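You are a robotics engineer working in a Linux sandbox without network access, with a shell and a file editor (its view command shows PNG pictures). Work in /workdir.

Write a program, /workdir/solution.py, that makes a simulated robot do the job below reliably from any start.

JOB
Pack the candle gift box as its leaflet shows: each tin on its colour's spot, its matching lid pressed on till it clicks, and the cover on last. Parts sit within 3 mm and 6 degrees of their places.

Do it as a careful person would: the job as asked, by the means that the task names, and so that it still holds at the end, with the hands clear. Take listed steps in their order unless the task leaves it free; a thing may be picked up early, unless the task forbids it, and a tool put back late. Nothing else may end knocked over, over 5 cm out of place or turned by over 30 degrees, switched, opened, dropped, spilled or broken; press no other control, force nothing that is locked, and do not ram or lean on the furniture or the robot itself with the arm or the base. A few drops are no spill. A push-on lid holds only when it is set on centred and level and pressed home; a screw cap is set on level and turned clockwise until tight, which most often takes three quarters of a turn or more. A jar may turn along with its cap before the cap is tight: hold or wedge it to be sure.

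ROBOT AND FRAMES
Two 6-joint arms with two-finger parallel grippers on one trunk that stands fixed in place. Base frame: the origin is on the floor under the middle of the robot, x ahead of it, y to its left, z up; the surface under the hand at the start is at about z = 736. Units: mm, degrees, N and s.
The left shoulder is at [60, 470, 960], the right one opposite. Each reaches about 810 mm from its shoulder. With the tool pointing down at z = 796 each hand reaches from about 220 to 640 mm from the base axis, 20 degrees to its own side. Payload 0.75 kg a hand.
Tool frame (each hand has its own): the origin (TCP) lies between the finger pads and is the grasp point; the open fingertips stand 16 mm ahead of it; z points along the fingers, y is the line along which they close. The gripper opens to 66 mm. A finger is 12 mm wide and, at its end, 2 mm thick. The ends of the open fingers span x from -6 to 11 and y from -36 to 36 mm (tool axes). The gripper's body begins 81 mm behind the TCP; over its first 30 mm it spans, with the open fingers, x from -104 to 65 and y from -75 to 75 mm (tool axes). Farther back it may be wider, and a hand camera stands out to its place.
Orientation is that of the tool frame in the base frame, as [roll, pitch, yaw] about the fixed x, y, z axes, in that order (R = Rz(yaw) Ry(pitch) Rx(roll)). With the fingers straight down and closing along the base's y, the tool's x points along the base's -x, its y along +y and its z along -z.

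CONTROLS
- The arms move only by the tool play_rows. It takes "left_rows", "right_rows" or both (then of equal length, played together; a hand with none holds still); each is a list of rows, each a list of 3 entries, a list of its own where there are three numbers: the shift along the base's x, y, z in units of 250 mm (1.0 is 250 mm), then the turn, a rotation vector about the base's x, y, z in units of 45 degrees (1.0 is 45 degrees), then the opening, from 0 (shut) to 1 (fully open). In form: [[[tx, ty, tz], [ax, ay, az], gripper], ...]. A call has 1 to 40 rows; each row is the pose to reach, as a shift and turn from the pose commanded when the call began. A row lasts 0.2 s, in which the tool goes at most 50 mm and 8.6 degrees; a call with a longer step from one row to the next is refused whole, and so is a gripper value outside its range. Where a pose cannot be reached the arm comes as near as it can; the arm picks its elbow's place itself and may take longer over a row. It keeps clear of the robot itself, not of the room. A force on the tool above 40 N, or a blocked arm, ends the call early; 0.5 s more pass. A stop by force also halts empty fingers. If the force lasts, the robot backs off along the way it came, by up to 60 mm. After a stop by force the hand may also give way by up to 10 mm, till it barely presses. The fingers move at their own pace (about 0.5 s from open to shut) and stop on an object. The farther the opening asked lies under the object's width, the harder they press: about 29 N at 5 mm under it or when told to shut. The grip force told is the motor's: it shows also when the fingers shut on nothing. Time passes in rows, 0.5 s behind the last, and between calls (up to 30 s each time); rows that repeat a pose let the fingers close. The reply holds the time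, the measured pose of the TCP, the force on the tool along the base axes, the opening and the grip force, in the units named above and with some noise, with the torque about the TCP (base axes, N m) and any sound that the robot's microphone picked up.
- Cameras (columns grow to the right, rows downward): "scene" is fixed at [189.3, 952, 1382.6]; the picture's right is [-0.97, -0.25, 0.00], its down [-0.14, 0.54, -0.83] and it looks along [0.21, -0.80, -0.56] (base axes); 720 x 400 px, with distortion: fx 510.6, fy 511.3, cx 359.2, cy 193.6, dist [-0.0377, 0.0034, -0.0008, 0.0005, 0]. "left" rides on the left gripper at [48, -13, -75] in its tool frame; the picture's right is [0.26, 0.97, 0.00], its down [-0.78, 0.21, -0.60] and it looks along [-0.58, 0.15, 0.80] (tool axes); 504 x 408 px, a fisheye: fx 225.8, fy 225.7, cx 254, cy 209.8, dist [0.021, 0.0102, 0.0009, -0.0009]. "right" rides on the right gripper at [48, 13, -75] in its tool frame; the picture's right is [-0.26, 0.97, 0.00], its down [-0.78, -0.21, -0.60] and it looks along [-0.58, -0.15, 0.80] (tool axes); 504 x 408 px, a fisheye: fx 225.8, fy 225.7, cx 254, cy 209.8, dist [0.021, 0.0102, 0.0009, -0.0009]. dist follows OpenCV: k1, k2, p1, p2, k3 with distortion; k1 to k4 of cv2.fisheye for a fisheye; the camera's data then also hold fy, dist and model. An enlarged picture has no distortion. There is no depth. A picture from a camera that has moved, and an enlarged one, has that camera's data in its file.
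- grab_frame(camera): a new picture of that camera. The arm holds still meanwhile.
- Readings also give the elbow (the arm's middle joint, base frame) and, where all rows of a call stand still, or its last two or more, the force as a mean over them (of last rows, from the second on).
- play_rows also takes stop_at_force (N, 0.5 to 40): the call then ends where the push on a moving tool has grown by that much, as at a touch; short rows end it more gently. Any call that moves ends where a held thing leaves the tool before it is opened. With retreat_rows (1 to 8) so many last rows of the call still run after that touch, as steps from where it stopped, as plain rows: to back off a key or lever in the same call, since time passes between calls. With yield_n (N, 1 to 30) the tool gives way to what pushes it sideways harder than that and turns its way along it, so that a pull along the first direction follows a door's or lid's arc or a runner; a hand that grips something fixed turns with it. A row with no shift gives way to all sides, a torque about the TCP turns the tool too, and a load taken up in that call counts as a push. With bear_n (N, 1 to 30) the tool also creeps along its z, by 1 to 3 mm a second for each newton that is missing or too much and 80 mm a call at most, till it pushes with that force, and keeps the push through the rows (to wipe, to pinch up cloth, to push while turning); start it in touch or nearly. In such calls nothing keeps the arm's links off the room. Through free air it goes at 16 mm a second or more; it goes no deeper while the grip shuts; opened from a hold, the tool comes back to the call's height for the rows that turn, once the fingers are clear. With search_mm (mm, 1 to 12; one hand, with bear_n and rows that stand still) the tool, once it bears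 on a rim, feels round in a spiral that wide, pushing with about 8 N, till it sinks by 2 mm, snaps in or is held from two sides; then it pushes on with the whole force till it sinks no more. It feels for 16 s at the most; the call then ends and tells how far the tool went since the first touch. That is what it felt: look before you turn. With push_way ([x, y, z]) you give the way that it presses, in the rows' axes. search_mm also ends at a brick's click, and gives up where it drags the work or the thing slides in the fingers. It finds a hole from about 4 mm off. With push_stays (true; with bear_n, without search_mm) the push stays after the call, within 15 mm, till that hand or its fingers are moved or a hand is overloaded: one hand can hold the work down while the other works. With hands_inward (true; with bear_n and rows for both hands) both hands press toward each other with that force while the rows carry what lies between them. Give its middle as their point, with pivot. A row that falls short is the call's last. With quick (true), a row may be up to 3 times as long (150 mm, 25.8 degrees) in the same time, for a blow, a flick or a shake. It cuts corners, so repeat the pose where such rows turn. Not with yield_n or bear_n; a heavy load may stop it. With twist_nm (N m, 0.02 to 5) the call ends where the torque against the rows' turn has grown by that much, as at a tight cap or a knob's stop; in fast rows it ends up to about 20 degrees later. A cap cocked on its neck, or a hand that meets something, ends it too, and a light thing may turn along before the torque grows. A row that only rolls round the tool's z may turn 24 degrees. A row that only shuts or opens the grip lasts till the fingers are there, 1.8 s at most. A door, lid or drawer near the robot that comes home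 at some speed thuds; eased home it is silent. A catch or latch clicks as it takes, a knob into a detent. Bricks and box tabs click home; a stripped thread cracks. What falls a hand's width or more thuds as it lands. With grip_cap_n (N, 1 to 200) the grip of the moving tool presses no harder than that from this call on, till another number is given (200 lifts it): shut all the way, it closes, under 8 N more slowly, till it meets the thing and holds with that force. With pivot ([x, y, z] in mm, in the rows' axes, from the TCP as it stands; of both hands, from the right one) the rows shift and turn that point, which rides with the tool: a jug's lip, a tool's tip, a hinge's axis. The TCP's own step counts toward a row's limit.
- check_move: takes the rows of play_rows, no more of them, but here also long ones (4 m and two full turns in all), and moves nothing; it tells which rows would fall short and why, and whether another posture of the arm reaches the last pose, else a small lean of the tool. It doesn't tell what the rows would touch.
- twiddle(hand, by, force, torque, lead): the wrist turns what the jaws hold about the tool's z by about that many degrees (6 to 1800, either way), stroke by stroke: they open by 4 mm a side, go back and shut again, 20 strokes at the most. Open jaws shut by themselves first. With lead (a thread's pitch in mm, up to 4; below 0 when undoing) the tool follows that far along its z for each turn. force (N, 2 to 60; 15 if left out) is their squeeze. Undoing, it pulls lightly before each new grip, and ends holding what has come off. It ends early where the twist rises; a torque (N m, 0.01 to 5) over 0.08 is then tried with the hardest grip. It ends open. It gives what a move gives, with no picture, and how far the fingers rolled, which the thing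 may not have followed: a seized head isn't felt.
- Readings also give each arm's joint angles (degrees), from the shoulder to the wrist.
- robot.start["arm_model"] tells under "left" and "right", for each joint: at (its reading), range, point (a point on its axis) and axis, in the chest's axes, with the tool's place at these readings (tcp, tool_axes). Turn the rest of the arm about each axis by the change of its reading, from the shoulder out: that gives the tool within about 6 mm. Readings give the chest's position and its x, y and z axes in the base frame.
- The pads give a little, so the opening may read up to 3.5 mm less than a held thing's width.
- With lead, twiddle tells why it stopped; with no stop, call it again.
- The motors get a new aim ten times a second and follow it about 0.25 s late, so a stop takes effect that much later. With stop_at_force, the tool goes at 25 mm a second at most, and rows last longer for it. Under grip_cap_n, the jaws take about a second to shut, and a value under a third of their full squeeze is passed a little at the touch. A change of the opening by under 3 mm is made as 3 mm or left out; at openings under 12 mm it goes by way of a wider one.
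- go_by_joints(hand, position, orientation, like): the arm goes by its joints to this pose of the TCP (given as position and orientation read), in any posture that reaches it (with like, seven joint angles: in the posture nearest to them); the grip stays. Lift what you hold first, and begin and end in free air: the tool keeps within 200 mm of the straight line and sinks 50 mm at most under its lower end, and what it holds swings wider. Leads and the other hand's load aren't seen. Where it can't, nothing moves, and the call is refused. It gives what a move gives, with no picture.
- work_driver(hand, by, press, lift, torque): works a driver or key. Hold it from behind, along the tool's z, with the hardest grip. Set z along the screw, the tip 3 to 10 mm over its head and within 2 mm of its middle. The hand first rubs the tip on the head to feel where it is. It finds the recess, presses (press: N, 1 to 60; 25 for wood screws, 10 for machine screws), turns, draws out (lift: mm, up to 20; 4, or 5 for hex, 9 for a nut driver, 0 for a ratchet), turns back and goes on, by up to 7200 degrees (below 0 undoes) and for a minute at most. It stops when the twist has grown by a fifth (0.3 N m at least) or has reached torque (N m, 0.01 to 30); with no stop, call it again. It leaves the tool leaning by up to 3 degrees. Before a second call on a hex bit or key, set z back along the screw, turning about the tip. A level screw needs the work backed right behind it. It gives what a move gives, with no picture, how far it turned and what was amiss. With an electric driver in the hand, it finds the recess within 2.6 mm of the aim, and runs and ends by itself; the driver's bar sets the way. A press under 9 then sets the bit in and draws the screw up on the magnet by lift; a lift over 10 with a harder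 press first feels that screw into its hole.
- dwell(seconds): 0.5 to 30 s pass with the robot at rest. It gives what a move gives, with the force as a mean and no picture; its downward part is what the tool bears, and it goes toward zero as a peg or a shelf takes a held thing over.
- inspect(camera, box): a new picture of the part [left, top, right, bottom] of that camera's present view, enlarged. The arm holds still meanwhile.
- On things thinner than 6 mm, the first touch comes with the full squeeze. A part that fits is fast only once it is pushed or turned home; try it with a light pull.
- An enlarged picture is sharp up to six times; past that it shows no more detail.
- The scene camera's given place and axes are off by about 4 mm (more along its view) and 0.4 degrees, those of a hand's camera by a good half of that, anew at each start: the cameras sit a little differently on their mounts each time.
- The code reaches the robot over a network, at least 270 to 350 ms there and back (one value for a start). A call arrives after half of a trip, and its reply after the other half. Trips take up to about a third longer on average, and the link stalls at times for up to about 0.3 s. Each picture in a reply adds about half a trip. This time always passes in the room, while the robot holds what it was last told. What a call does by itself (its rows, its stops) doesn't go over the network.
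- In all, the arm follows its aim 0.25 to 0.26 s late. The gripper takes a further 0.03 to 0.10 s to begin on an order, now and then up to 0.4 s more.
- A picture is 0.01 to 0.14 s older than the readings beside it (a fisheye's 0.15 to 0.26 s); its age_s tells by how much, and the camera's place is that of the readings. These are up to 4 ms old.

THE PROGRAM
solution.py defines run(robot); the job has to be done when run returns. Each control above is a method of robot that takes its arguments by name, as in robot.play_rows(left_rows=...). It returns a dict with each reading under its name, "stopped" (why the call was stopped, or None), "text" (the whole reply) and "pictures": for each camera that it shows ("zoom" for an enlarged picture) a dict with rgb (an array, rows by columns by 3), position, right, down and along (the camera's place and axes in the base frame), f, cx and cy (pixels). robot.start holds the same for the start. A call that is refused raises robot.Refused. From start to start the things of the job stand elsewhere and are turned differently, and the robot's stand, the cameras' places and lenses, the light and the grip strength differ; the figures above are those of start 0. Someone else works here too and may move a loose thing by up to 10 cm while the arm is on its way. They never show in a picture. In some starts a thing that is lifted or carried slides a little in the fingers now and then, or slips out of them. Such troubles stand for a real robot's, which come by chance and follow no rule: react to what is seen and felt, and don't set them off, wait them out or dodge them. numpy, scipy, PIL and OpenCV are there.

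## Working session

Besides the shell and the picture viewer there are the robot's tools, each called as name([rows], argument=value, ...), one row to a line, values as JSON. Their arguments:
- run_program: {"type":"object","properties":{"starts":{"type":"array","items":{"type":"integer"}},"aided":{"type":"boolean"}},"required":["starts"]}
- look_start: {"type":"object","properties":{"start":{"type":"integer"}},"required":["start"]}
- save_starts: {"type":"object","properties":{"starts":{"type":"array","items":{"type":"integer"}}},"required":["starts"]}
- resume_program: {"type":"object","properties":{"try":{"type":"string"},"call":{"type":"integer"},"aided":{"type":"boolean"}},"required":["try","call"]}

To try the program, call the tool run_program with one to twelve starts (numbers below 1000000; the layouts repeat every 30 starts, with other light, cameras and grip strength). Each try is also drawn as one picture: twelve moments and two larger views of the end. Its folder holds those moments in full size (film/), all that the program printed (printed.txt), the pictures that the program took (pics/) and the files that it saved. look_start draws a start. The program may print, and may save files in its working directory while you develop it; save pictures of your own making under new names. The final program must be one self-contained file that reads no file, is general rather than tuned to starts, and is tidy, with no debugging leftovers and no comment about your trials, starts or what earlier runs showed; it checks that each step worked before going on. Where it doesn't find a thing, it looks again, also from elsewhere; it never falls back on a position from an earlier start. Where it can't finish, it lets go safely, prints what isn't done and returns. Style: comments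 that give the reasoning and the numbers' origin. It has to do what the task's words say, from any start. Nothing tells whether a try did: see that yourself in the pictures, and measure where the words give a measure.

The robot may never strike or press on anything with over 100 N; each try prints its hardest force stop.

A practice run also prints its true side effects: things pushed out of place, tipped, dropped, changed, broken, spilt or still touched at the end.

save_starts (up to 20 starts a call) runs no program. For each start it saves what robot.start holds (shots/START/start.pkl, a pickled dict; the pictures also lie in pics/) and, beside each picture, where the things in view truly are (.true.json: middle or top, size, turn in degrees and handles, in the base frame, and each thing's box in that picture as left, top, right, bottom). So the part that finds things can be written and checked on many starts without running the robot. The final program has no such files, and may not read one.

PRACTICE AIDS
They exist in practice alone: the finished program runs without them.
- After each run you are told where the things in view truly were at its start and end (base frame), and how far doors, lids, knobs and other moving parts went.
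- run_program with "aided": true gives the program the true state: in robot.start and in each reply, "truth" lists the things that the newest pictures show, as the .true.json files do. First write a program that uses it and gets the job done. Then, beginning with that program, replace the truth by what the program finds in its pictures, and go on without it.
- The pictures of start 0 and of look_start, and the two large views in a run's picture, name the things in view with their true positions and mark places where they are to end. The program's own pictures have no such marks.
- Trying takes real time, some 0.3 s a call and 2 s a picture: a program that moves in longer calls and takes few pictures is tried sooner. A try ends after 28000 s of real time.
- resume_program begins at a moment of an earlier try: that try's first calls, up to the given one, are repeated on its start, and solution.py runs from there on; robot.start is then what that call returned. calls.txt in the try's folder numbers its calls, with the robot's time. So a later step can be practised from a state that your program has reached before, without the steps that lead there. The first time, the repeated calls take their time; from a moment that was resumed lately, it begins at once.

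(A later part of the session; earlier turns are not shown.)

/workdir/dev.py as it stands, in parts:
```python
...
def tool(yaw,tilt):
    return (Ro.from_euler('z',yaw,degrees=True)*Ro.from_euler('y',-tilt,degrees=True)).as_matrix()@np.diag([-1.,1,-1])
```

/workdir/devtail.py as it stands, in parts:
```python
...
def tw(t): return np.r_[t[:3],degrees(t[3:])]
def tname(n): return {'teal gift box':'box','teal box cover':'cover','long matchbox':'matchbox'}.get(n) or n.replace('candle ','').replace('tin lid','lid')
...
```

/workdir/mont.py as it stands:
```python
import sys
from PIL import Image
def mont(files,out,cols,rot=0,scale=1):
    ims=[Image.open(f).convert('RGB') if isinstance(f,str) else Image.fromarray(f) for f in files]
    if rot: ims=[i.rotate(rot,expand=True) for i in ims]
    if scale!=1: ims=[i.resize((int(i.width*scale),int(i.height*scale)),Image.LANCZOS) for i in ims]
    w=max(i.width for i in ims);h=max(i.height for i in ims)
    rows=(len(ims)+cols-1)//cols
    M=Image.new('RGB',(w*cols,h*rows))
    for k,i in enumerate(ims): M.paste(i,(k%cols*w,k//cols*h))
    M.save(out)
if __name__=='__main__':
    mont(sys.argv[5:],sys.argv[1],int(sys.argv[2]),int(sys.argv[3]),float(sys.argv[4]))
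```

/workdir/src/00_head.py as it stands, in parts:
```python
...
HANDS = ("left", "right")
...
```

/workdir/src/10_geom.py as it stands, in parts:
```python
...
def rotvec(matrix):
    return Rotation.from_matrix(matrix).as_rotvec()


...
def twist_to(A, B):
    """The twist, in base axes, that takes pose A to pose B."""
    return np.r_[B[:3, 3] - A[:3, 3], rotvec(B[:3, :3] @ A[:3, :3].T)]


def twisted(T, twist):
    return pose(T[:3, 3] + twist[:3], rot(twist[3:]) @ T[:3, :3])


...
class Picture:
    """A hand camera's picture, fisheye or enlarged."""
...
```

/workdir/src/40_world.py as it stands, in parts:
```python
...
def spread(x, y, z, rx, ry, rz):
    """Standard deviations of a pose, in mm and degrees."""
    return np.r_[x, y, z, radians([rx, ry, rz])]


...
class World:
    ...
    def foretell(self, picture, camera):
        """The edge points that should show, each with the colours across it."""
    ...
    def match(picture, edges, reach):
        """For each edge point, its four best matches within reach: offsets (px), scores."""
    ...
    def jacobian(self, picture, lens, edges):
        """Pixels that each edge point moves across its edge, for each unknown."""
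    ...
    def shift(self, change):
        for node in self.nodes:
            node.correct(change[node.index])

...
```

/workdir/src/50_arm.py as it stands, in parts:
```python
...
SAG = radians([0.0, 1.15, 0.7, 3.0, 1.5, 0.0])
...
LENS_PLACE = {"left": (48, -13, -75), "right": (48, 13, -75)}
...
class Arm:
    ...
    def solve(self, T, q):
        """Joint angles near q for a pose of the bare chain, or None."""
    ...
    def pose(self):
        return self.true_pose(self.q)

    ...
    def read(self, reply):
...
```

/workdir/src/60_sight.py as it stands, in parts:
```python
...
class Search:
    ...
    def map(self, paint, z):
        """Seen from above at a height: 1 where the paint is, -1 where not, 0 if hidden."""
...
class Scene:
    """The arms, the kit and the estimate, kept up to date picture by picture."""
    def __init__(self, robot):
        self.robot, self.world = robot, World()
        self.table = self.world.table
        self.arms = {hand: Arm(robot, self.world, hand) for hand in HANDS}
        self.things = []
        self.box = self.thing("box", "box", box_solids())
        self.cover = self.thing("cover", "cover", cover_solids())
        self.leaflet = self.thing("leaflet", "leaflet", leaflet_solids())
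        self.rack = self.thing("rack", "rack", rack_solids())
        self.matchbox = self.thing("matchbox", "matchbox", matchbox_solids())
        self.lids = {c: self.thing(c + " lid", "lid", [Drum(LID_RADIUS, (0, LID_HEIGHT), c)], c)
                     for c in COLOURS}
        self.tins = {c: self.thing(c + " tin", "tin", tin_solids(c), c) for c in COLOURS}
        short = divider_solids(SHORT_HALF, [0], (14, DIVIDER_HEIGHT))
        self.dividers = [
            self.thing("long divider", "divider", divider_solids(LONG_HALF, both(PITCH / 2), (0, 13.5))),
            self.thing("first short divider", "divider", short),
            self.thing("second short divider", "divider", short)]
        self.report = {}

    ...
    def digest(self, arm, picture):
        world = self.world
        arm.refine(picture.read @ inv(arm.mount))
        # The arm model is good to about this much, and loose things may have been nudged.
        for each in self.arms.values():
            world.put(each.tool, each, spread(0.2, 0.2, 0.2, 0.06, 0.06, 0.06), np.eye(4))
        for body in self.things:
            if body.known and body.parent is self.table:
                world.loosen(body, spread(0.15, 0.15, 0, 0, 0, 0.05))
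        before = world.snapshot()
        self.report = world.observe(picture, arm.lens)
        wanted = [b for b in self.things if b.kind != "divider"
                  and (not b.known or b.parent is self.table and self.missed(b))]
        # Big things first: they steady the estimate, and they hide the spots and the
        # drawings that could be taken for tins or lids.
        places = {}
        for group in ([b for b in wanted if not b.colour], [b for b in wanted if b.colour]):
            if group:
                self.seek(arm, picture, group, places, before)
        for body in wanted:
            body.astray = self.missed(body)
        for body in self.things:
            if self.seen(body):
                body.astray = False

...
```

```bash
cd /workdir && cut -c1-260 runs/007_start0/notes.txt; grep look runs/007_start{3,8}/notes.txt -h | cut -c1-240
```

```text
[0 0s]   look left 3.3s jump [  4.   -9.7 -11.1   1.6   0.8  -0.3] err [  7.2 -13.4] spread 19.9 dz -11.1 missed [] unknown ['cover', 'blue lid', 'yellow lid', 'orange tin', 'blue tin', 'green tin', 'yellow tin', 'purple tin']
[0 0s]   look right 0.8s jump [ 16.4 -17.6  -3.6   1.2   2.2   2.1] err [25.5 -8.9] spread 22.9 dz -6.1 missed [] unknown ['cover', 'blue lid', 'blue tin']
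[1 6s] go right [ 2.39 -0.81 -3.07  0.09  0.3  -0.24] [[-0.32, 0.6, -0.04, 0.12, -0.33, -0.19], [-0.16, 0.3, -0.08, 0.06, -0.17, -0.1]]
[2 6s]   look right 0.5s jump [ 0.8 -1.6 -0.2 -0.1 -0.  -0.1] err [-17.2 -19.1] spread 0.0 dz -10.7 missed [('purple lid', 22, 0.0)] unknown ['cover', 'blue lid', 'blue tin']
[3 10s] go left [ 0.09 -1.84 -2.47  0.14  0.34  0.24] [[0.23, 0.47, -0.07, -0.04, -0.04, 0.43], [0.12, 0.24, -0.14, -0.02, -0.02, 0.21]]
[4 10s]   look left 1.4s jump [ 0.8 -1.   2.8  0.  -0.2 -0. ] err [ 21.6 -14. ] spread 23.6 dz -6.7 missed [('box', 110, 0.05), ('rack', 229, 0.07), ('long divider', 78, 0.01), ('first short divider', 51, 0.0)] unknown ['blue lid', 'blue tin']
[5 17s] go left [ 0.98  1.23  2.98 -0.27 -0.48 -0.19] [[-0.01, 0.29, -0.02, 0.04, -0.02, -0.06], [-0.01, -0.14, -0.11, 0.14, 0.01, -0.03]]
[6 17s]   look left 2.6s jump [-3.9 -2.3 -5.9  0.2  1.  -0.9] err [24.  -8.6] spread 35.9 dz -10.8 missed [('cover', 175, 0.01), ('rack', 147, 0.2), ('green lid', 35, 0.29), ('purple tin', 27, 0.37), ('first short divider', 40, 0.0)] unknown ['blue tin']
[7 23s] go left [-0.27  0.09  1.14  0.03  0.14  0.  ] [[-0.02, 0.23, -0.09, 0.34, 0.09, -0.2], [-0.01, -0.25, -0.15, 0.3, 0.24, -0.32]]
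[8 23s]   look left 1.8s jump [ 1.4  2.2 -1.5  0.5  0.1  0.3] err [ -2.2 -22.4] spread 1.9 dz -10.7 missed [('cover', 160, 0.0), ('leaflet', 167, 0.19), ('rack', 62, 0.02), ('orange lid', 27, 0.0), ('green lid', 57, 0.02), ('purple lid', 54, 0.0), ('purple tin
[9 30s] go left [ 2.24  0.75  0.23  0.15 -0.36  0.27] [[-0.07, 0.28, -0.24, 0.22, 0.03, -0.06], [-0.04, -0.16, -0.23, 0.05, 0.12, -0.04]]
[10 30s]   look left 1.0s jump [ 0.2  0.1  2.4  0.  -0.3  0.3] err [ 6.4 -2.8] spread 5.8 dz -8.2 missed [('box', 176, 0.03)] unknown ['blue tin']
[11 36s] go left [-0.84  0.28  0.37  0.18 -0.09  0.01] [[-0.03, 0.22, -0.1, 0.06, 0.02, 0.13], [0.04, -0.28, -0.16, -0.03, 0.1, 0.06]]
[12 36s]   look left 1.2s jump [ 0.6  1.  -0.9  0.1  0.3 -0.1] err [ 8.6 -9. ] spread 11.0 dz -8.2 missed [('cover', 106, 0.05)] unknown ['blue tin']
[13 40s] settle [-0.94  0.28 -0.09  0.08  0.1  -0.47]
[14 42s] settle [-0.18 -0.55 -0.43  0.1   0.08  0.13]
[15 45s] settle [ 0.36  0.39  0.76 -0.03  0.03  0.04]
[16 49s] go left [ 0.69  0.34  0.33 -0.04 -0.17  0.07] [[-0.03, 0.2, -0.11, 0.01, 0.18, -0.03], [0.05, -0.32, -0.17, -0.06, 0.11, -0.02]]
[17 49s]   look left 1.8s jump [-0.   0.4  1.5 -0.3 -0.3 -0. ] err [ -0.8 -15. ] spread 0.0 dz -7.9 missed [('box', 384, 0.06), ('orange lid', 37, 0.08), ('green lid', 58, 0.05), ('yellow lid', 29, 0.1), ('pink lid', 36, 0.28), ('purple lid', 48, 0.19), ('gree
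[18 54s] settle [ 0.55  0.33 -0.9  -0.1   0.24  0.34]
[19 56s] settle [-0.83 -0.21 -0.84  0.09  0.24 -0.16]
[20 58s] settle [-1.45 -1.96  0.23 -0.15 -0.41 -0.12]
[21 64s] go left [0.73 0.54 0.16 0.05 0.26 0.51] [[0.03, 0.3, -0.14, 0.83, 0.02, -0.35], [0.16, -0.2, -0.23, 0.54, 0.21, -0.62]]
[22 64s]   look left 1.4s jump [-0.3  0.3 -1.5  0.2  0.4 -0.2] err [  2.6 -25.5] spread 8.6 dz -9.4 missed [('box', 181, 0.19), ('cover', 141, 0.0), ('leaflet', 71, 0.04)] unknown ['blue tin']
[23 68s] settle [ 0.38  1.16 -0.72  0.14 -0.2   0.09]
[24 70s] settle [-0.7   1.31  0.55  0.15 -0.18 -0.11]
[25 72s] settle [ 1.77 -0.79  2.2  -0.   -0.04 -0.39]
[26 75s] go left [ 0.99  1.24  1.21  0.61 -0.26  0.11] [[0.09, 0.14, -0.25, 0.16, 0.08, 0.21], [0.05, -0.47, -0.23, -0.17, 0.31, -0.13]]
[27 78s] go right [-0.31 -1.6   4.33  0.26 -0.22  0.17] [[-0.39, 0.3, 0.05, 0.21, -0.11, -0.36], [-0.29, -0.29, -0.03, 0.11, -0.06, -0.43]]
[28 78s]   look right 1.0s jump [-0.2 -0.5  0.  -0.  -0.  -0. ] err [  4.4 -14.2] spread 15.4 dz -9.7 missed [('box', 24, 0.0), ('green lid', 35, 0.0), ('yellow tin', 36, 0.06), ('pink tin', 32, 0.0)] unknown ['blue tin']
[29 84s] go right [-0.24  2.03 -0.5   0.16 -0.15  0.22] [[-0.23, 0.35, 0.02, 0.25, -0.21, -0.44], [-0.22, -0.2, -0.05, 0.18, -0.25, -0.47]]
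[30 84s]   look right 1.7s jump [1.  2.7 2.  0.9 0.8 0.4] err [ 17.7 -15.9] spread 19.5 dz -8.1 missed [('box', 181, 0.24), ('cover', 64, 0.09), ('leaflet', 139, 0.31), ('green lid', 34, 0.06), ('green tin', 46, 0.09)] unknown ['blue tin']
[31 89s] go right [-0.62  3.28  0.44 -0.21  0.26  0.07] [[-0.14, 0.51, -0.68, 0.4, 0.1, -0.47], [-0.03, 0.13, -0.4, 0.26, 0.37, -0.52]]
[32 89s]   look right 1.9s jump [-0.3  0.1 -0.9  0.3  0.4 -0.1] err [ 25.6 -21.4] spread 22.7 dz -8.3 missed [('box', 119, 0.29), ('leaflet', 194, 0.19), ('rack', 40, 0.0), ('purple lid', 22, 0.05), ('green tin', 51, 0.04), ('yellow tin', 36, 0.0)] unknown ['b
[33 97s] go right [ 0.88 -1.44  2.56  0.4  -0.3  -0.27] [[-0.33, 0.15, -0.57, 0.45, 0.0, -0.48], [-0.12, -0.06, -0.18, 0.36, 0.17, -0.56]]
[34 97s]   look right 0.4s jump [-0.3 -0.6  1.8 -0.2 -0.2 -0.1] err [  9.6 -21.5] spread 99.5 dz -7.5 missed [('green tin', 56, 0.04), ('pink tin', 57, 0.04)] unknown ['blue tin']
[35 102s] go right [-0.33 -1.35 -1.45 -0.25  0.07 -0.21] [[-0.35, 0.17, -0.43, 0.45, -0.02, -0.32], [-0.16, -0.01, -0.11, 0.36, 0.12, -0.48]]
[36 102s]   look right 0.9s jump [-0.5 -1.1  0.2 -0.3 -0.2 -0.1] err [  7.8 -22.3] spread 15.9 dz -6.5 missed [('leaflet', 22, 0.23), ('green tin', 45, 0.0), ('yellow tin', 40, 0.0)] unknown ['blue tin']
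[37 106s] settle [-1.49  0.62  0.04 -0.16  0.04  0.06]
[38 108s] settle [ 0.51  0.12  0.7  -0.13 -0.05 -0.14]
[39 110s] settle [ 0.12 -0.28  1.7   0.05 -0.32 -0.06]
[40 115s] go right [ 0.32 -2.36 -2.91 -0.29  0.49  0.15] [[-0.35, 0.15, -0.4, 0.41, 0.35, -0.25], [-0.17, -0.05, -0.05, 0.28, 0.31, -0.44]]
[41 115s]   look right 1.0s jump [-1.3  1.   0.3 -0.   0.4 -0.2] err [  9.1 -22.9] spread 18.4 dz -6.5 missed [('cover', 78, 0.24), ('leaflet', 94, 0.2), ('green tin', 81, 0.07), ('purple tin', 21, 0.0)] unknown ['blue tin']
[42 119s] settle [-1.35  1.89  0.77 -0.19 -0.11  0.19]
[43 121s] settle [ 1.22 -0.11 -0.76  0.21 -0.04 -0.21]
[44 124s] settle [ 0.84 -0.51  1.54  0.3  -0.24 -0.18]
[45 129s] go right [ 1.    0.64  2.85  0.48 -0.35  0.04] [[-0.38, -0.18, -0.34, 0.3, -0.1, -0.06], [-0.14, -0.31, 0.07, 0.19, -0.09, -0.28]]
[46 129s]   look right 0.7s jump [ 0.3  0.5  0.4 -0.1 -0.1 -0.1] err [ 11.3 -16.8] spread 2.9 dz -6.5 missed [('box', 37, 0.0), ('blue lid', 21, 0.0), ('green tin', 50, 0.02), ('yellow tin', 41, 0.02)] unknown ['blue tin']
[47 132s] settle [-0.55  0.83  0.73 -0.11 -0.07  0.32]
[48 134s] settle [ 0.37 -0.71 -0.39 -0.1   0.02  0.22]
[49 137s] settle [-0.39  0.11 -0.28  0.04 -0.08 -0.19]
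[0 0s]   look left 1.7s jump [17.1 18.3  1.6 -2.1  3.5 -0.3] err [11.9 18.5] spread 22.3 dz -0.4 missed [] unknown ['cover', 'leaflet', 'rack', 'blue lid', 'orange tin', 'blue tin', 'green tin', 'yellow tin', 'pink tin', 'purple tin', 'long
[0 0s]   look right 1.1s jump [-0.8 14.1 -7.   0.4 -0.2 -3.5] err [12.5 15.7] spread 13.5 dz -1.9 missed [] unknown ['cover', 'leaflet', 'rack', 'blue lid', 'long divider', 'first short divider', 'second short divider']
[2 6s]   look right 0.8s jump [-4.6  3.   0.5  1.2  2.1  1.2] err [ 7.7 13.5] spread 0.0 dz -1.3 missed [] unknown ['cover', 'leaflet', 'rack', 'blue lid', 'long divider', 'first short divider', 'second short divider']
[4 11s]   look left 1.1s jump [ 0.1  0.3  0.9 -0.6 -0.4  1.6] err [ 6.8 11.8] spread 2.2 dz -1.7 missed [] unknown ['leaflet']
[6 17s]   look left 0.5s jump [-0.9 -0.  -1.3 -0.3 -0.2 -0.2] err [ 8.4 11.4] spread 6.7 dz -2.3 missed [('pink tin', 29, 0.21)] unknown ['leaflet']
[8 22s]   look left 0.5s jump [-2.   1.1 -0.9 -0.3  0.2 -0.2] err [ 6.3 11.9] spread 3.5 dz -3.4 missed [] unknown ['leaflet']
[10 27s]   look left 0.4s jump [ 0.6  0.1  0.4  0.1 -0.1  0. ] err [ 4.8 12.9] spread 1.4 dz -2.4 missed [] unknown ['leaflet']
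[12 32s]   look left 0.3s jump [-0.  -0.  -0.1 -0.1 -0.  -0.1] err [ 6.1 12.1] spread 2.3 dz -2.1 missed [] unknown ['leaflet']
[17 44s]   look left 0.5s jump [-0.6  0.6  0.4  0.1 -0.2 -0.1] err [ 7.9 11.6] spread 2.1 dz -1.5 missed [('pink tin', 27, 0.37)] unknown ['leaflet']
[22 57s]   look left 0.3s jump [-1.5  0.8 -1.3 -0.1  0.3 -0.1] err [ 6.2 12.3] spread 2.0 dz -2.4 missed [] unknown ['leaflet']
[28 71s]   look right 0.3s jump [ 0.4 -2.4 -1.2  0.1  0.3 -0.3] err [ 7.8 11.2] spread 3.3 dz -2.1 missed [] unknown ['leaflet']
[30 76s]   look right 0.5s jump [-2.3  1.7  0.4 -0.1  0.3 -0.1] err [ 6.8 11.3] spread 3.2 dz -2.5 missed [] unknown ['leaflet']
[32 80s]   look right 0.7s jump [ 1.5 -0.6  0.9 -0.1 -0.  -0.1] err [ 6.7 11.4] spread 1.7 dz -2.1 missed []
[34 86s]   look right 0.1s jump [-0.1 -0.4  0.5 -0.2 -0.1 -0.2] err [ 7.  11.2] spread 0.8 dz -1.7 missed []
[36 91s]   look right 0.1s jump [-0.1  0.2  0.  -0.  -0.   0. ] err [ 6.9 11.1] spread 2.5 dz -1.5 missed []
[41 103s]   look right 0.3s jump [ 0.1 -0.9  0.3 -0.1 -0.   0. ] err [ 6.1 11.3] spread 1.7 dz -1.6 missed []
[46 116s]   look right 0.1s jump [-0.  -0.3 -0.4 -0.1  0.  -0.1] err [ 6.6 11.5] spread 2.5 dz -1.8 missed []
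[0 0s]   look left 2.1s jump [ 1.6  3.7 -1.5 -0.5  0.7  0.1] err [ 4.8 -0.9] spread 11.8 dz -2.0 missed [] unknown ['leaflet', 'orange lid', 'green lid', 'yellow lid', 'pink lid', 'purple lid', 'orange tin', 'yellow tin', 'pink tin', 'purpl
[0 0s]   look right 1.7s jump [ 8.3 -5.9  2.   2.3  1.4 -1. ] err [11.8 -5.5] spread 10.3 dz -1.0 missed [] unknown ['leaflet']
[2 6s]   look right 0.3s jump [ 5.2  2.4  5.6  0.2 -0.8 -1.4] err [ 9.4 -3.8] spread 1.8 dz -0.5 missed [] unknown ['leaflet']
[4 10s]   look left 0.5s jump [ 1.4 -2.3  1.9  0.2  0.  -0.3] err [ 4.2 -3.6] spread 3.8 dz 1.2 missed [] unknown ['leaflet']
[6 15s]   look left 0.3s jump [-1.2 -1.3  1.   0.1 -0.   0.1] err [ 7.9 -2.3] spread 7.6 dz 2.2 missed [] unknown ['leaflet']
[8 19s]   look left 0.9s jump [ 1.7  1.3 -0.8  0.3  0.  -0.2] err [ 6.2 -2.7] spread 4.9 dz 1.8 missed []
[10 25s]   look left 0.1s jump [ 0.5  1.  -0.2  0.2  0.1 -0.1] err [ 3.4 -2.2] spread 1.9 dz 1.1 missed []
[12 30s]   look left 0.2s jump [ 0.2 -0.8 -0.5  0.1  0.3 -0. ] err [ 5.4 -3.2] spread 2.7 dz 1.0 missed []
[17 42s]   look left 0.2s jump [-0.9  0.1  0.3 -0.1  0.1 -0.1] err [ 7.  -2.7] spread 1.9 dz 1.2 missed []
[22 54s]   look left 0.2s jump [-0.9  0.5 -0.9  0.   0.3 -0.3] err [ 4.9 -2.6] spread 1.8 dz 0.3 missed []
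[28 67s]   look right 0.1s jump [-0.7 -1.2 -1.1  0.1  0.   0. ] err [ 8.  -2.7] spread 1.6 dz -0.2 missed []
[30 72s]   look right 0.5s jump [-2.   1.4 -0.4  0.1  0.3 -0. ] err [ 7.  -2.6] spread 3.8 dz -0.5 missed [('leaflet', 181, 0.33)]
[32 76s]   look right 0.5s jump [ 0.8 -0.5  0.5  0.1 -0.1  0. ] err [ 6.5 -2.5] spread 1.9 dz -0.3 missed []
[34 82s]   look right 0.1s jump [ 0.3 -0.6 -0.1 -0.2  0.  -0.1] err [ 7.  -1.9] spread 1.5 dz -0.1 missed []
[36 86s]   look right 0.1s jump [-0.2  0.1 -0.   0.1  0.   0. ] err [ 7.1 -2.3] spread 1.6 dz 0.1 missed []
[41 98s]   look right 0.4s jump [ 0.4  0.4  0.3  0.2 -0.1 -0. ] err [ 6.6 -2.4] spread 3.1 dz 0.1 missed []
[46 111s]   look right 0.1s jump [ 0.1 -1.  -0.6 -0.1  0.1 -0. ] err [ 7.4 -1.8] spread 1.4 dz -0.1 missed []
```

```bash
cd /workdir && cat > lib.py <<'EOF'
import os;os.environ['OPENBLAS_NUM_THREADS']='1'
import pickle,time,json,glob,sys
for f in sorted(glob.glob('/workdir/src/*.py')): exec(compile(open(f).read(),f,'exec'))
if 'run' not in globals(): run=None
exec(compile(open('/workdir/devtail.py').read(),'/workdir/devtail.py','exec'));DEV['save']=False
cv2.setNumThreads(1)
from mont import mont
def load(d):
    d=glob.glob(f'/workdir/runs/{d}')[0];L=pickle.load(open(d+'/log.pkl','rb'));fs=sorted(glob.glob(d+'/pics/*.png'),key=lambda f:int(os.path.basename(f).split('_')[0]))
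    rest=iter(f for f in fs if not os.path.basename(f).startswith('000_'))
    for i,(n,k,r) in enumerate(L):
        if isinstance(r,dict):
            for c,p in r['pictures'].items(): p['rgb']=cv2.imread(f'{d}/pics/000_{c}.png' if i==0 else next(rest))[...,::-1].copy()
    return L
class Replay:
    class Refused(Exception): pass
    def __init__(s,L): s.L=L;s.start=L[0][2];s.i=0
    def __getattr__(s,n):
        def f(**k):
            s.i+=1;assert s.L[s.i][0]==n,(s.i,n);return s.L[s.i][2]
        return f
EOF
cat > ov.py <<'EOF'
import sys,pickle,cv2
from mont import mont
O=pickle.load(open(f'runs/{sys.argv[1]}/ov.pkl','rb'));k=[int(a) for a in sys.argv[2:]]
n=len(k);mont([cv2.imdecode(O[i],1)[...,::-1].copy() for i in k],'tmp/v.png',1 if n==1 else 2 if n<5 else 3,scale=1 if n==1 else .75 if n<5 else .55)
EOF
python ov.py 007_start0 0 2 4 6; cat > c1.py <<'EOF'
from lib import *
for d in('007_start0','007_start3'):
  L=load(d);S=Scene(Replay(L))
  for i,(n,k,r) in enumerate(L):
    if n!='play_rows': continue
    h=list(k)[0][:-5];a=S.arms[h];rows=k[h+'_rows'];C=[twisted(a.command,np.r_[np.array(x[0])*250,radians(np.array(x[1])*45)]) for x in rows]
    q0=a.q;a.read(r);qc=[a.solve(c,a.q) for c in [a.command]+C];a.command=C[-1]
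    if i<27: print(i,h,len(rows),f"{r['t']-L[i-1][2]['t']:.1f}",'last',degrees(qc[-1]-qc[-5]),'cmd-read',degrees(qc[-1]-a.q),'dq',degrees(a.q-q0))
EOF
python c1.py
```

```text
1 right 14 6.4 last [-4.47 -1.55  2.42 -0.03 -1.1  -4.29] cmd-read [-0.64 -0.39 -0.13  0.04 -0.58 -0.5 ] dq [-35.99 -39.24  60.45  -2.2  -23.93 -33.64]Traceback (most recent call last):
  File "/workdir/c1.py", line 8, in <module>
    if i<27: print(i,h,len(rows),f"{r['t']-L[i-1][2]['t']:.1f}",'last',degrees(qc[-1]-qc[-5]),'cmd-read',degrees(qc[-1]-a.q),'dq',degrees(a.q-q0))
                                           ~~~~~~~~~^^^^^
KeyError: 't'
```

View /workdir/tmp/v.png

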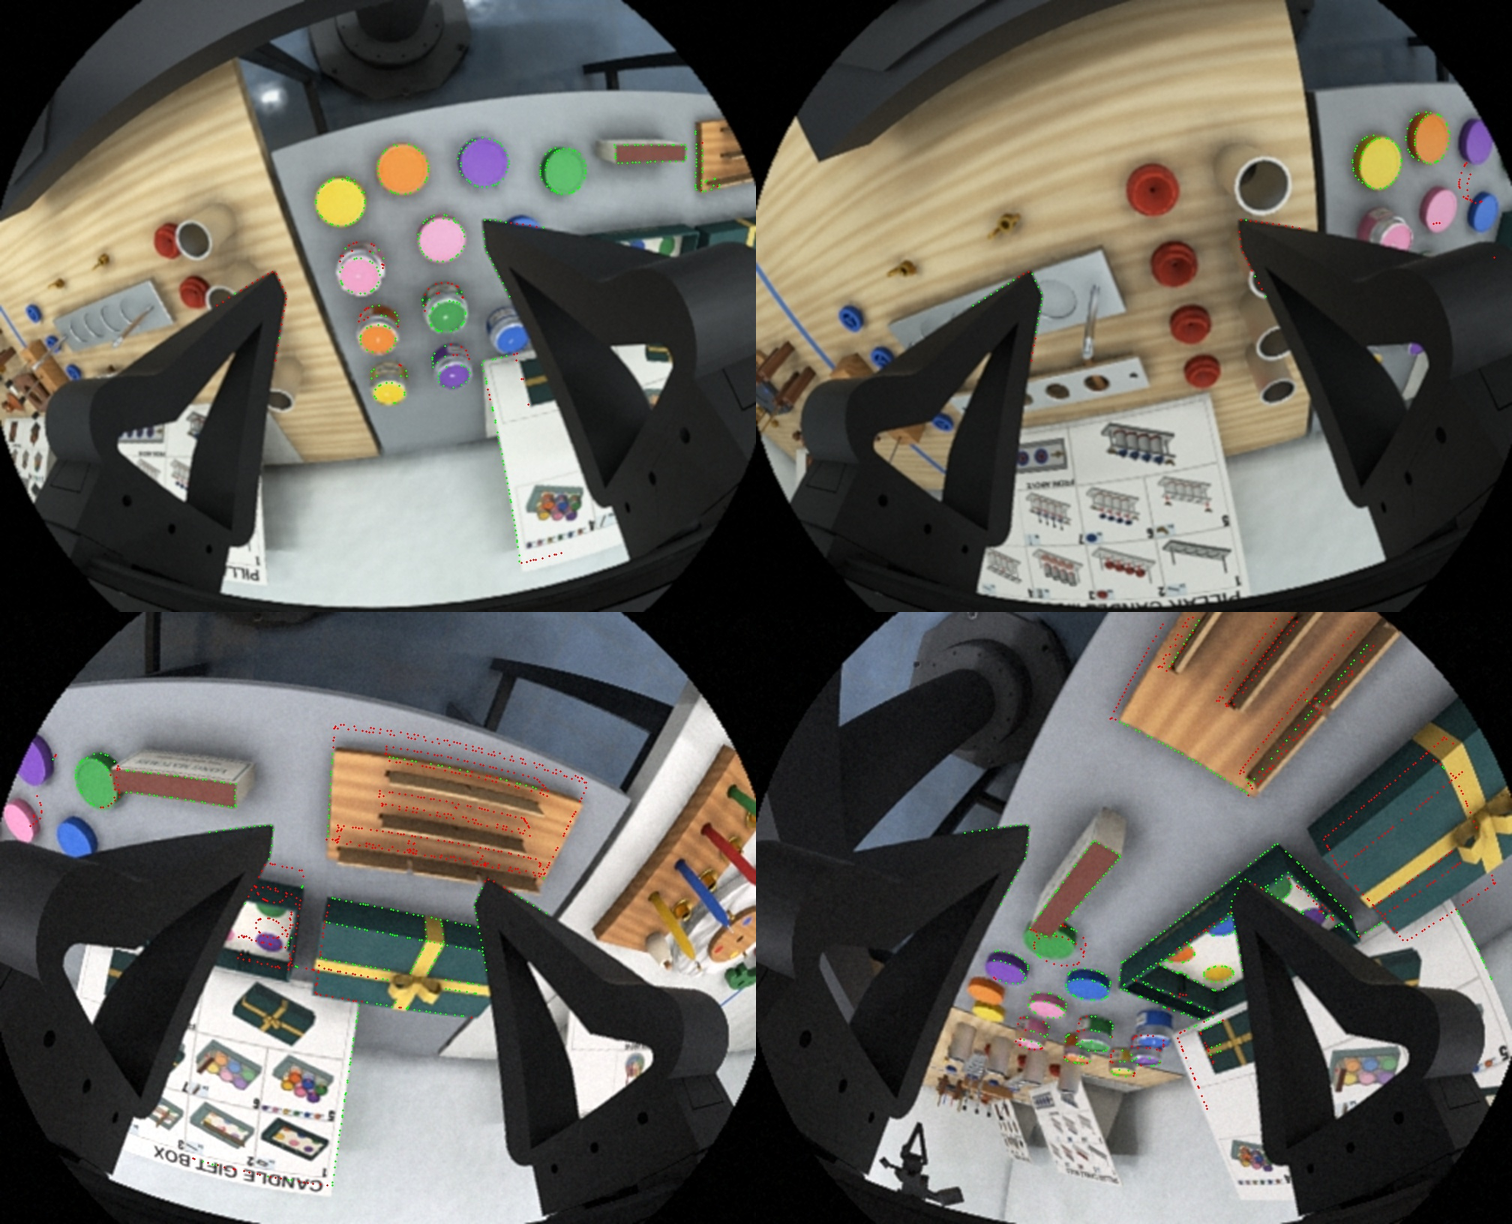

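```bash
cd /workdir && sed -i 's/f"{r\[.t.\]-L\[i-1\]\[2\]\[.t.\]:.1f}"/r["t"]/' c1.py && python c1.py | head -22
sed -i 's/spread(0.2, 0.2, 0.2, 0.06, 0.06, 0.06), np.eye(4))/self.slack * spread(0.2, 0.2, 0.2, 0.06, 0.06, 0.06), np.eye(4))/; s/world.loosen(body, spread(0.15, 0.15, 0, 0, 0, 0.05))/world.loosen(body, self.slack * spread(0.15, 0.15, 0, 0, 0, 0.05))/; s/        self.report = {}$/        self.report = {}\n        self.slack = 8/' src/60_sight.py
cat > t2.py <<'EOF'
from lib import *
import multiprocessing as mp
def views(L,S):
    V=[]
    for i,(n,k,r) in enumerate(L):
        if 'left_position' in r:
            for a in S.arms.values(): a.read(r)
        for h in HANDS:
            if h in r['pictures']:
                for t in r.get('truth') or []: DEV['truth'][tname(t['name'])]=t
                p=Picture(h,r['pictures'][h]);S.digest(S.arms[h],p);V.append((S.arms[h],{g:S.arms[g].q for g in HANDS},p))
    return V
def one(d):
    DEV['save']=True;DEV['out']=[];L=load(d);S=Scene(Replay(L));V=views(L,S);S.robot=None
    for a in S.arms.values(): a.robot=None
    pickle.dump((S,V,DEV['truth']),open(f'tmp/{d}.pkl','wb'));return '\n'.join(l[:220] for l in DEV['out'])
if __name__=='__main__':
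  with mp.Pool(2) as P: print(P.map(one,sys.argv[1:])[0])
EOF
python t2.py 007_start0 007_start3 007_start8
```

```text
1 right 14 6.4 last [-4.47 -1.55  2.42 -0.03 -1.1  -4.29] cmd-read [-0.64 -0.39 -0.13  0.04 -0.58 -0.5 ] dq [-35.99 -39.24  60.45  -2.2  -23.93 -33.64]
3 left 10 10.3 last [-2.49 -3.15  4.92 -0.42 -3.33 -2.05] cmd-read [ 0.15 -0.63 -0.2  -0.21 -0.2   0.39] dq [-13.22 -29.21  47.66  -5.57 -30.34 -10.19]
5 left 18 16.7 last [-0.36  0.67 -0.32  1.2   0.37 -4.71] cmd-read [-0.3  -0.35 -0.73  0.41  0.09 -0.49] dq [ -7.9   13.46  -4.79  22.9   -8.33 -92.23]
7 left 13 23.2 last [ 1.61  0.9  -0.84 -5.32  0.43  9.14] cmd-read [ 0.16 -0.46 -0.87  0.31  0.35 -0.23] dq [ 22.44   7.84  -5.42 -34.89 -16.85  89.16]
9 left 20 30.3 last [-1.25  0.16 -0.35  1.05  0.69  1.36] cmd-read [-0.28 -0.2  -1.03  0.05  0.14  0.31] dq [-28.55  -4.33   0.45  13.76  24.02  34.1 ]
11 left 17 36.2 last [ 0.43  0.63 -0.73 -0.24  0.66 -2.99] cmd-read [ 0.26 -0.52 -0.76 -0.12  0.2  -0.01] dq [  8.95  11.07 -11.89   5.94   8.01 -59.71]
13 left 7 40.2 last [ 0.48  1.42  0.9  -0.42 -1.12 -0.72] cmd-read [ 0.28 -0.53  0.02 -0.12 -0.01 -0.46] dq [ 0.21 -0.32  0.26 -0.21 -0.14  0.92]
14 left 7 42.4 last [ 0.8   1.4   1.11 -0.53 -1.1  -0.35] cmd-read [ 0.37 -0.38 -0.11 -0.14  0.05 -0.09] dq [-0.05 -0.19  0.22 -0.03 -0.02 -0.63]
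15 left 7 44.7 last [ 0.84  1.44  1.08 -0.55 -1.07 -0.76] cmd-read [ 0.24 -0.48 -0.17 -0.08  0.19 -0.25] dq [ 0.2   0.18  0.   -0.09 -0.08  0.35]
16 left 18 49.2 last [ 0.2   0.22  0.09  2.27  0.39 -4.7 ] cmd-read [ 0.21 -0.57 -0.12  0.16  0.14 -0.26] dq [  4.41   2.26   1.48  24.76 -16.38 -83.08]
18 left 7 53.7 last [ 0.79  1.46  1.06  0.54 -0.88 -0.96] cmd-read [ 0.07 -0.36 -0.21  0.43  0.08 -0.23] dq [ 0.2  -0.1  -0.01 -0.44 -0.13  0.27]
19 left 7 56.0 last [ 0.73  1.52  1.03  0.54 -0.86 -0.96] cmd-read [ 0.17 -0.27 -0.25  0.35  0.28 -0.28] dq [-0.21  0.05 -0.01  0.27 -0.17  0.07]
20 left 7 58.3 last [ 0.75  1.57  1.01  0.63 -0.79 -0.97] cmd-read [ 0.54 -0.53  0.15  0.45 -0.42 -0.28] dq [-0.34  0.37 -0.44 -0.1   0.84 -0.04]
21 left 22 63.6 last [ 0.42 -0.48  0.98 -2.32  1.72  5.71] cmd-read [ 0.31 -1.03 -0.25  1.11  0.42 -0.66] dq [  7.71 -14.29  27.61 -83.95 -19.85 167.22]
23 left 7 67.7 last [ 0.84  1.77  1.03 -2.17 -1.    2.56] cmd-read [ 0.27 -0.08 -0.   -0.43 -0.1   0.61] dq [ 0.04 -0.25 -0.48  2.1   0.48 -1.54]
24 left 7 70.0 last [ 0.82  1.81  1.08 -2.52 -1.01  2.91] cmd-read [ 0.28 -0.38  0.28 -0.68 -0.06  0.71] dq [-0.06  0.39 -0.18 -0.45 -0.05  0.6 ]
25 left 7 72.2 last [ 0.82  1.72  0.45 -2.74 -0.99  3.06] cmd-read [ 0.1  -0.51 -0.19  0.59 -0.07 -1.11] dq [ 0.18 -0.06  0.7  -1.69  0.03  2.1 ]
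26 left 10 75.1 last [-3.76 -1.45 -1.75  1.38  6.8  -4.46] cmd-read [-0.03 -1.08 -1.09 -0.25  0.44  0.17] dq [-27.02 -25.07  -6.06  60.3   44.28 -80.95]
1 right 15 6.4 last [-4.56 -0.86  1.88  0.06 -1.   -4.8 ] cmd-read [-1.18 -1.35  0.36  0.26 -0.18 -1.39] dq [-41.5  -35.94  59.24   0.11 -23.95 -44.83]
3 left 12 10.9 last [-2.17 -1.23  3.81 -1.02 -3.79 -1.63] cmd-read [-0.15 -0.85 -0.51 -0.26  0.02 -0.23] dq [-16.05 -23.42  52.87 -11.93 -39.69 -15.48]
5 left 19 17.1 last [-0.34  0.62 -0.32  1.15  0.33 -4.5 ] cmd-read [-0.23 -0.48 -0.75 -0.09  0.06 -0.06] dq [ -8.19  13.52  -5.21  22.69  -8.63 -94.61]
7 left 13 21.5 last [ 1.57  0.92 -0.99 -4.67  0.33  8.5 ] cmd-read [ 0.45 -0.57 -0.73 -0.11 -0.03  0.27] dq [ 21.77   8.22  -6.99 -31.78 -14.89  85.57]
[-1 0s]   look left 1.9s jump [  4.4 -10.2  -7.8   1.7   0.9  -0.4] err [  7.  -13.6] spread 19.0 dz -7.8 missed [] unknown ['cover', 'blue lid', 'yellow lid', 'orange tin', 'blue tin', 'green tin', 'yellow tin', 'purple
[-1 0s]   look right 0.8s jump [ 13.4 -16.9  -2.1   1.2   1.8   1.8] err [24.3 -8.4] spread 22.0 dz -2.8 missed [] unknown ['cover', 'blue lid', 'blue tin']
[-1 0s]   look right 0.5s jump [-0.6 -3.   2.6 -0.3  0.4 -0.2] err [-17.9 -20.9] spread 0.0 dz -8.5 missed [] unknown ['cover', 'blue lid', 'blue tin']
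[-1 0s]   look left 1.3s jump [-2.  -1.8 -3.6  0.9  1.  -1. ] err [ 7.4 -7.5] spread 13.5 dz -7.1 missed [] unknown ['blue lid', 'blue tin']
[-1 0s]   look left 0.8s jump [ 3.  -5.7  3.4 -0.7  0.4 -0.2] err [13.3 -6.9] spread 18.9 dz -5.7 missed [('yellow tin', 20, 0.45), ('pink tin', 28, 0.43), ('purple tin', 25, 0.48)] unknown ['blue tin']
[-1 0s]   look left 0.8s jump [7.  6.1 3.  2.1 0.1 0.6] err [ 6.4 -8.1] spread 13.3 dz -2.1 missed [] unknown ['blue tin']
[-1 0s]   look left 0.4s jump [-5.7 -3.7 -0.4 -0.1 -1.  -0.1] err [-1.1 -1.7] spread 8.8 dz -2.3 missed [] unknown ['blue tin']
[-1 0s]   look left 0.4s jump [ 2.1 -3.9  0.1 -0.   0.2  0.2] err [ 3.1 -4. ] spread 6.9 dz -2.1 missed [] unknown ['blue tin']
[-1 0s]   look left 0.4s jump [ 2.2  0.8  1.6 -0.1 -0.5 -0. ] err [16.8 -7.3] spread 11.3 dz -1.9 missed [('orange lid', 38, 0.08), ('yellow lid', 29, 0.1)] unknown ['blue tin']
[-1 0s]   look left 0.4s jump [ 0.1 -0.5 -1.3  0.6  0.1 -0.1] err [ 3.1 -4.7] spread 5.4 dz -2.0 missed [] unknown ['blue tin']
[-1 0s]   look right 0.6s jump [ 3.9  0.7  0.3  1.   0.3 -2.3] err [13. -7.] spread 9.4 dz -1.2 missed [] unknown ['blue tin']
[-1 0s]   look right 0.5s jump [1.8 1.8 2.  0.7 0.6 0. ] err [12.7 -6.9] spread 12.8 dz -1.0 missed [] unknown ['blue tin']
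[-1 0s]   look right 0.4s jump [-7.5  2.4 -2.8  0.2  0.6  0.3] err [12.1 -6.8] spread 7.6 dz -1.6 missed [] unknown ['blue tin']
[-1 0s]   look right 0.3s jump [ 2.5 -0.7  0.9 -0.3 -0.   0. ] err [12.7 -6.5] spread 3.5 dz -1.2 missed [] unknown ['blue tin']
[-1 0s]   look right 0.3s jump [ 2.3 -1.3  0.6 -0.4 -0.6  0.1] err [12.1 -7.3] spread 5.6 dz -1.0 missed [] unknown ['blue tin']
[-1 0s]   look right 0.4s jump [-2.2 -1.1 -0.4 -0.3  1.1 -0. ] err [ 7.1 -7.3] spread 6.0 dz -0.8 missed [] unknown ['blue tin']
[-1 0s]   look right 0.3s jump [ 2.4 -1.2  0.6 -0.5 -0.3 -0.7] err [11.  -5.7] spread 6.1 dz 0.0 missed [] unknown ['blue tin']
```

```bash
cd /workdir && cat > t3.py <<'EOF'
from lib import *
import multiprocessing as mp
def one(arg):
    d,intr,sag=arg
    S,V,tr=pickle.load(open(f'tmp/{d}.pkl','rb'));W=S.world;N=len(W.cov)
    P0=Scene(Replay(load(d))).world.cov
    for b in S.things:
        P0[b.index,b.index]=np.square(spread(.7,.3,.2,1,0,.1) if b.kind=='divider' else spread(30,30,0,0,0,0 if b.colour else 5))*b.known
    S.leaflet.known=False
    val,vec=np.linalg.eigh(P0);root=(vec*np.sqrt(np.maximum(val,0)))[:,val>1e-13];n=root.shape[1]
    x=np.zeros(N)
    for h,a in S.arms.items():
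        a.tool.local=np.eye(4);x[a.index]=a.offsets;x[a.parent.index]=twist_to(pose(a.shoulder),a.parent.local);x[a.lens.index]=twist_to(np.eye(4),inv(pose(LENS_PLACE[h],a.mount[:3,:3]))@a.lens.local)
    M=n+8+6+6*len(V);st=np.zeros(M);st[:n]=np.linalg.pinv(root)@x;sl=spread(.3,.3,.3,.08,.08,.08);si=np.array([.01,2,2,.005])*intr
    for it in range(7):
        Js=[];O=[];Sc=[];sh=[]
        for i,(a,q,p) in enumerate(V):
            k=HANDS.index(a.hand)
            for h in HANDS: S.arms[h].q=q[h]
            g=(a.sag(a.q)/np.maximum(SAG,1e-9))[[1,2,4]]*radians(1)*sag;a.q=a.q.copy();a.q[[1,2,4]]+=g*st[n+8+3*k:][:3]
            a.tool.local=twisted(np.eye(4),sl*st[n+14+6*i:][:6])
            e=W.foretell(p,a.lens.pose);J=W.jacobian(p,a.lens,e);F=np.zeros((len(J),M));F[:,:n]=J@root;F[:,n+14+6*i:n+20+6*i]=J[:,a.tool.index]*sl
            r=((e['pixels']-p.centre)*e['across']).sum(1);F[:,n+4*k:n+4*k+4]=np.c_[r,e['across'],r*((e['pixels']-p.centre)**2).sum(1)/226**2]*si
            F[:,n+8+3*k:n+11+3*k]=J[:,a.index[[1,2,4]]]*g
            o,s=W.match(p,e,10);Js.append(F);O.append(o);Sc.append(s);u=np.ones(len(J))
            for own in e['owners'].values(): u[own]=min(1,40/own.sum())
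            sh.append(u)
        J=np.vstack(Js);O=np.vstack(O);Sc=np.vstack(Sc);sh=np.concatenate(sh);step=np.zeros(M);w=[8,5,3,2,1,1,1][it]
        while w>.5:
            miss=O-(J@step)[:,None];v=Sc*np.exp(-.5*(miss/max(w,.7))**2);t=v.sum(1)+1e-12;wt=sh*t/(t+.25)/max(.5,.6*w)**2
            I=np.eye(M)+J.T@(J*wt[:,None]);step=np.linalg.solve(I,J.T@(wt*(v*O).sum(1)/t)-st);w*=.8
        st+=step;W.shift(root@step[:n])
        for a,q,p in V:
            u=step[n+4*HANDS.index(a.hand):][:4]*si;p.focal=p.focal*(1+u[0]);p.centre=p.centre+u[1:3];p.k=[p.k[0]+u[3],*p.k[1:]]
    res=(v*miss).sum(1)/t;sd=np.sqrt(np.diag(inv(I)))
    E=np.array([b.pose[:2,3]-tr[b.name]['centre'][:2] for b in S.things if b.known and b.name in tr])
    o=f"{arg} rms {np.sqrt((wt*res**2).sum()/wt.sum()):.3f} w {wt.sum():.0f} slop {tw(st[n+14:].reshape(-1,6).std(0)*sl)} err {E.mean(0)} sd {E.std(0)} dz {S.table.local[2,3]-tr['box']['foot_top_z'][0]:.1f}\n   intr {st[n:n+8]*np.tile(si*[100,1,1,100],2)} sd {sd[n:n+4]*si*[100,1,1,100]} sag {st[n+8:n+14]} {sd[n+8:n+11]}"
    for h,a in S.arms.items(): o+=f"\n   {degrees(a.offsets)} stand {tw(twist_to(pose(a.shoulder),a.parent.local))} lens {a.lens.local[:3,3]} {a.mount[:3,3]} {degrees(rotvec(a.mount[:3,:3].T@a.lens.local[:3,:3]))}"
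    return o
if __name__=='__main__':
  with mp.Pool(2) as P: print('\n'.join(P.map(one,[(d,*m) for d in sys.argv[1:] for m in((0,0),(1,0),(1,1))])))
EOF
time python t3.py 007_start0 007_start3 007_start8
```

```text
('007_start0', 0, 0) rms 0.301 w 16704 slop [0.21 0.31 0.2  0.03 0.04 0.04] err [-4.36  3.47] sd [1.1  0.56] dz 0.0
   intr [0. 0. 0. 0. 0. 0. 0. 0.] sd [0. 0. 0. 0.] sag [0. 0. 0. 0. 0. 0.] [1. 1. 1.]
   [ 0.09  0.08 -0.31 -0.96  2.35 -3.2 ] stand [ 1.08  0.4  -0.01  0.05  0.12  0.07] lens [ 47.82 -10.9  -75.32] [ 48.98 -13.07 -76.17] [ 0.14  0.15 -0.4 ]
   [-0.99  0.22 -0.38  3.77  1.19  0.74] stand [-0.17 -1.08  0.13  0.14 -0.18  0.09] lens [ 50.48  13.32 -76.78] [ 47.2   11.5  -74.51] [-0.25  0.01  0.05]
('007_start0', 1, 0) rms 0.301 w 16741 slop [0.18 0.28 0.19 0.03 0.04 0.04] err [-4.23  3.24] sd [1.08 0.55] dz 0.2
   intr [ 0.27  0.27  0.34 -0.12  0.17 -0.87 -0.17 -0.15] sd [0.09 0.44 0.32 0.06] sag [0. 0. 0. 0. 0. 0.] [1. 1. 1.]
   [ 0.08  0.05 -0.31 -0.95  2.36 -3.24] stand [1.06 0.37 0.07 0.04 0.12 0.07] lens [ 47.94 -10.92 -75.58] [ 48.98 -13.07 -76.17] [ 0.08  0.21 -0.4 ]
   [-1.02  0.1  -0.32  3.8   1.19  0.69] stand [-0.15 -1.05  0.04  0.07 -0.15  0.08] lens [ 50.65  13.3  -76.89] [ 47.2   11.5  -74.51] [-0.24 -0.19  0.06]
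('007_start0', 1, 1) rms 0.300 w 16749 slop [0.16 0.28 0.19 0.03 0.04 0.04] err [-3.92  3.25] sd [1.23 0.58] dz -0.1
   intr [ 0.22 -0.13  0.31 -0.11  0.12 -1.18 -0.21 -0.17] sd [0.09 0.45 0.32 0.06] sag [ 0.07  0.15  0.08  0.29 -0.57  0.47] [0.18 0.28 0.76]
   [ 0.07  0.16 -0.27 -0.95  2.36 -3.2 ] stand [ 1.04  0.27 -0.07  0.04  0.1   0.07] lens [ 47.91 -10.94 -75.53] [ 48.98 -13.07 -76.17] [ 0.08  0.12 -0.41]
   [-1.04  0.37 -0.69  3.82  1.18  0.67] stand [-0.16 -0.94  0.18 -0.03 -0.14  0.08] lens [ 50.69  13.18 -76.83] [ 47.2   11.5  -74.51] [-0.26 -0.2   0.06]
('007_start3', 0, 0) rms 0.353 w 16541 slop [0.29 0.35 0.28 0.04 0.04 0.04] err [-3.13 -2.13] sd [0.89 0.36] dz -2.1
   intr [0. 0. 0. 0. 0. 0. 0. 0.] sd [0. 0. 0. 0.] sag [0. 0. 0. 0. 0. 0.] [1. 1. 1.]
   [-1.52  0.18  0.25  5.1  -0.37  2.74] stand [-0.25  3.26  0.94 -0.43  0.04 -0.08] lens [ 50.13 -13.31 -76.26] [ 48.72 -12.74 -76.36] [ 0.24  0.01 -0.31]
   [-0.52 -0.14  0.09  1.52  1.45  0.83] stand [ 0.98 -2.42 -0.82 -0.1   0.11  0.  ] lens [ 44.08  12.05 -71.13] [ 46.77  11.71 -74.59] [-0.34  0.01  0.31]
('007_start3', 1, 0) rms 0.354 w 16598 slop [0.25 0.32 0.22 0.04 0.04 0.04] err [-2.92 -2.4 ] sd [0.96 0.34] dz -1.8
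   intr [ 0.37 -0.32  0.28 -0.28  0.19 -0.89 -0.31 -0.1 ] sd [0.09 0.44 0.31 0.06] sag [0. 0. 0. 0. 0. 0.] [1. 1. 1.]
   [-1.5   0.21  0.18  5.11 -0.35  2.73] stand [-0.29  3.45  0.93 -0.45  0.01 -0.08] lens [ 50.31 -13.41 -76.61] [ 48.72 -12.74 -76.36] [ 0.18 -0.04 -0.32]
   [-0.54 -0.13  0.13  1.54  1.43  0.8 ] stand [ 1.   -2.6  -0.81 -0.06  0.05 -0.  ] lens [ 44.21  12.04 -71.27] [ 46.77  11.71 -74.59] [-0.28 -0.2   0.3 ]
('007_start3', 1, 1) rms 0.351 w 16579 slop [0.22 0.3  0.21 0.04 0.04 0.04] err [-2.44 -1.99] sd [0.7  0.31] dz -2.2
   intr [ 0.37 -0.78  0.1  -0.27  0.2  -1.1  -0.63 -0.15] sd [0.09 0.46 0.31 0.06] sag [-0.11  0.17 -0.11  0.44 -0.83  0.23] [0.18 0.19 0.75]
   [-1.54  0.13  0.3   5.12 -0.36  2.75] stand [-0.27  3.22  0.72 -0.45  0.01 -0.07] lens [ 50.32 -13.46 -76.59] [ 48.72 -12.74 -76.36] [ 0.21 -0.14 -0.33]
   [-0.57  0.32 -0.47  1.56  1.43  0.72] stand [ 0.95 -2.38 -0.6  -0.2   0.09 -0.01] lens [ 44.32  11.93 -71.22] [ 46.77  11.71 -74.59] [-0.26 -0.17  0.33]
('007_start8', 0, 0) rms 0.307 w 15775 slop [0.29 0.36 0.23 0.04 0.03 0.05] err [0.85 1.54] sd [1.01 0.42] dz 0.6
   intr [0. 0. 0. 0. 0. 0. 0. 0.] sd [0. 0. 0. 0.] sag [0. 0. 0. 0. 0. 0.] [1. 1. 1.]
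   [-0.03  0.24 -0.74 -0.32  1.06 -1.86] stand [ 0.58  0.34 -0.25 -0.28  0.18  0.03] lens [ 46.46 -11.24 -76.3 ] [ 48.88 -12.92 -76.11] [ 0.01 -0.11  0.14]
   [-0.82 -0.22 -0.57  2.86  0.03  1.8 ] stand [-0.15 -0.67  0.26  0.13  0.34  0.05] lens [ 47.54  12.   -73.5 ] [ 46.77  11.78 -74.72] [-0.26 -0.03 -0.01]
('007_start8', 1, 0) rms 0.307 w 15772 slop [0.25 0.31 0.2  0.03 0.03 0.04] err [1.11 1.58] sd [0.99 0.43] dz 0.9
   intr [ 0.34  0.6   0.24 -0.26  0.27 -1.15 -0.56 -0.15] sd [0.09 0.47 0.33 0.06] sag [0. 0. 0. 0. 0. 0.] [1. 1. 1.]
   [-0.08  0.13 -0.74 -0.31  1.09 -1.92] stand [ 0.59  0.21 -0.15 -0.23  0.23  0.04] lens [ 46.66 -11.19 -76.6 ] [ 48.88 -12.92 -76.11] [-0.04 -0.    0.13]
   [-0.84 -0.29 -0.51  2.9   0.01  1.73] stand [-0.17 -0.54  0.16  0.09  0.31  0.05] lens [ 47.77  11.96 -73.66] [ 46.77  11.78 -74.72] [-0.16 -0.27 -0.01]
('007_start8', 1, 1) rms 0.305 w 15775 slop [0.21 0.31 0.18 0.03 0.03 0.04] err [1.51 1.69] sd [1.16 0.5 ] dz 0.6
   intr [ 0.35  0.29  0.19 -0.25  0.24 -1.32 -0.67 -0.15] sd [0.09 0.48 0.34 0.06] sag [ 0.03  0.16 -0.19  0.42 -0.58  0.05] [0.19 0.17 0.77]
   [-0.09  0.22 -0.72 -0.3   1.09 -1.9 ] stand [ 0.58  0.25 -0.31 -0.23  0.24  0.05] lens [ 46.66 -11.24 -76.6 ] [ 48.88 -12.92 -76.11] [-0.03 -0.06  0.13]
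   [-0.86  0.18 -0.95  2.92 -0.    1.7 ] stand [-0.2  -0.6   0.32  0.    0.29  0.04] lens [ 47.82  11.83 -73.63] [ 46.77  11.78 -74.72] [-0.16 -0.23  0.  ]
real	1m14.546s
user	2m11.791s
sys	0m0.971s
```

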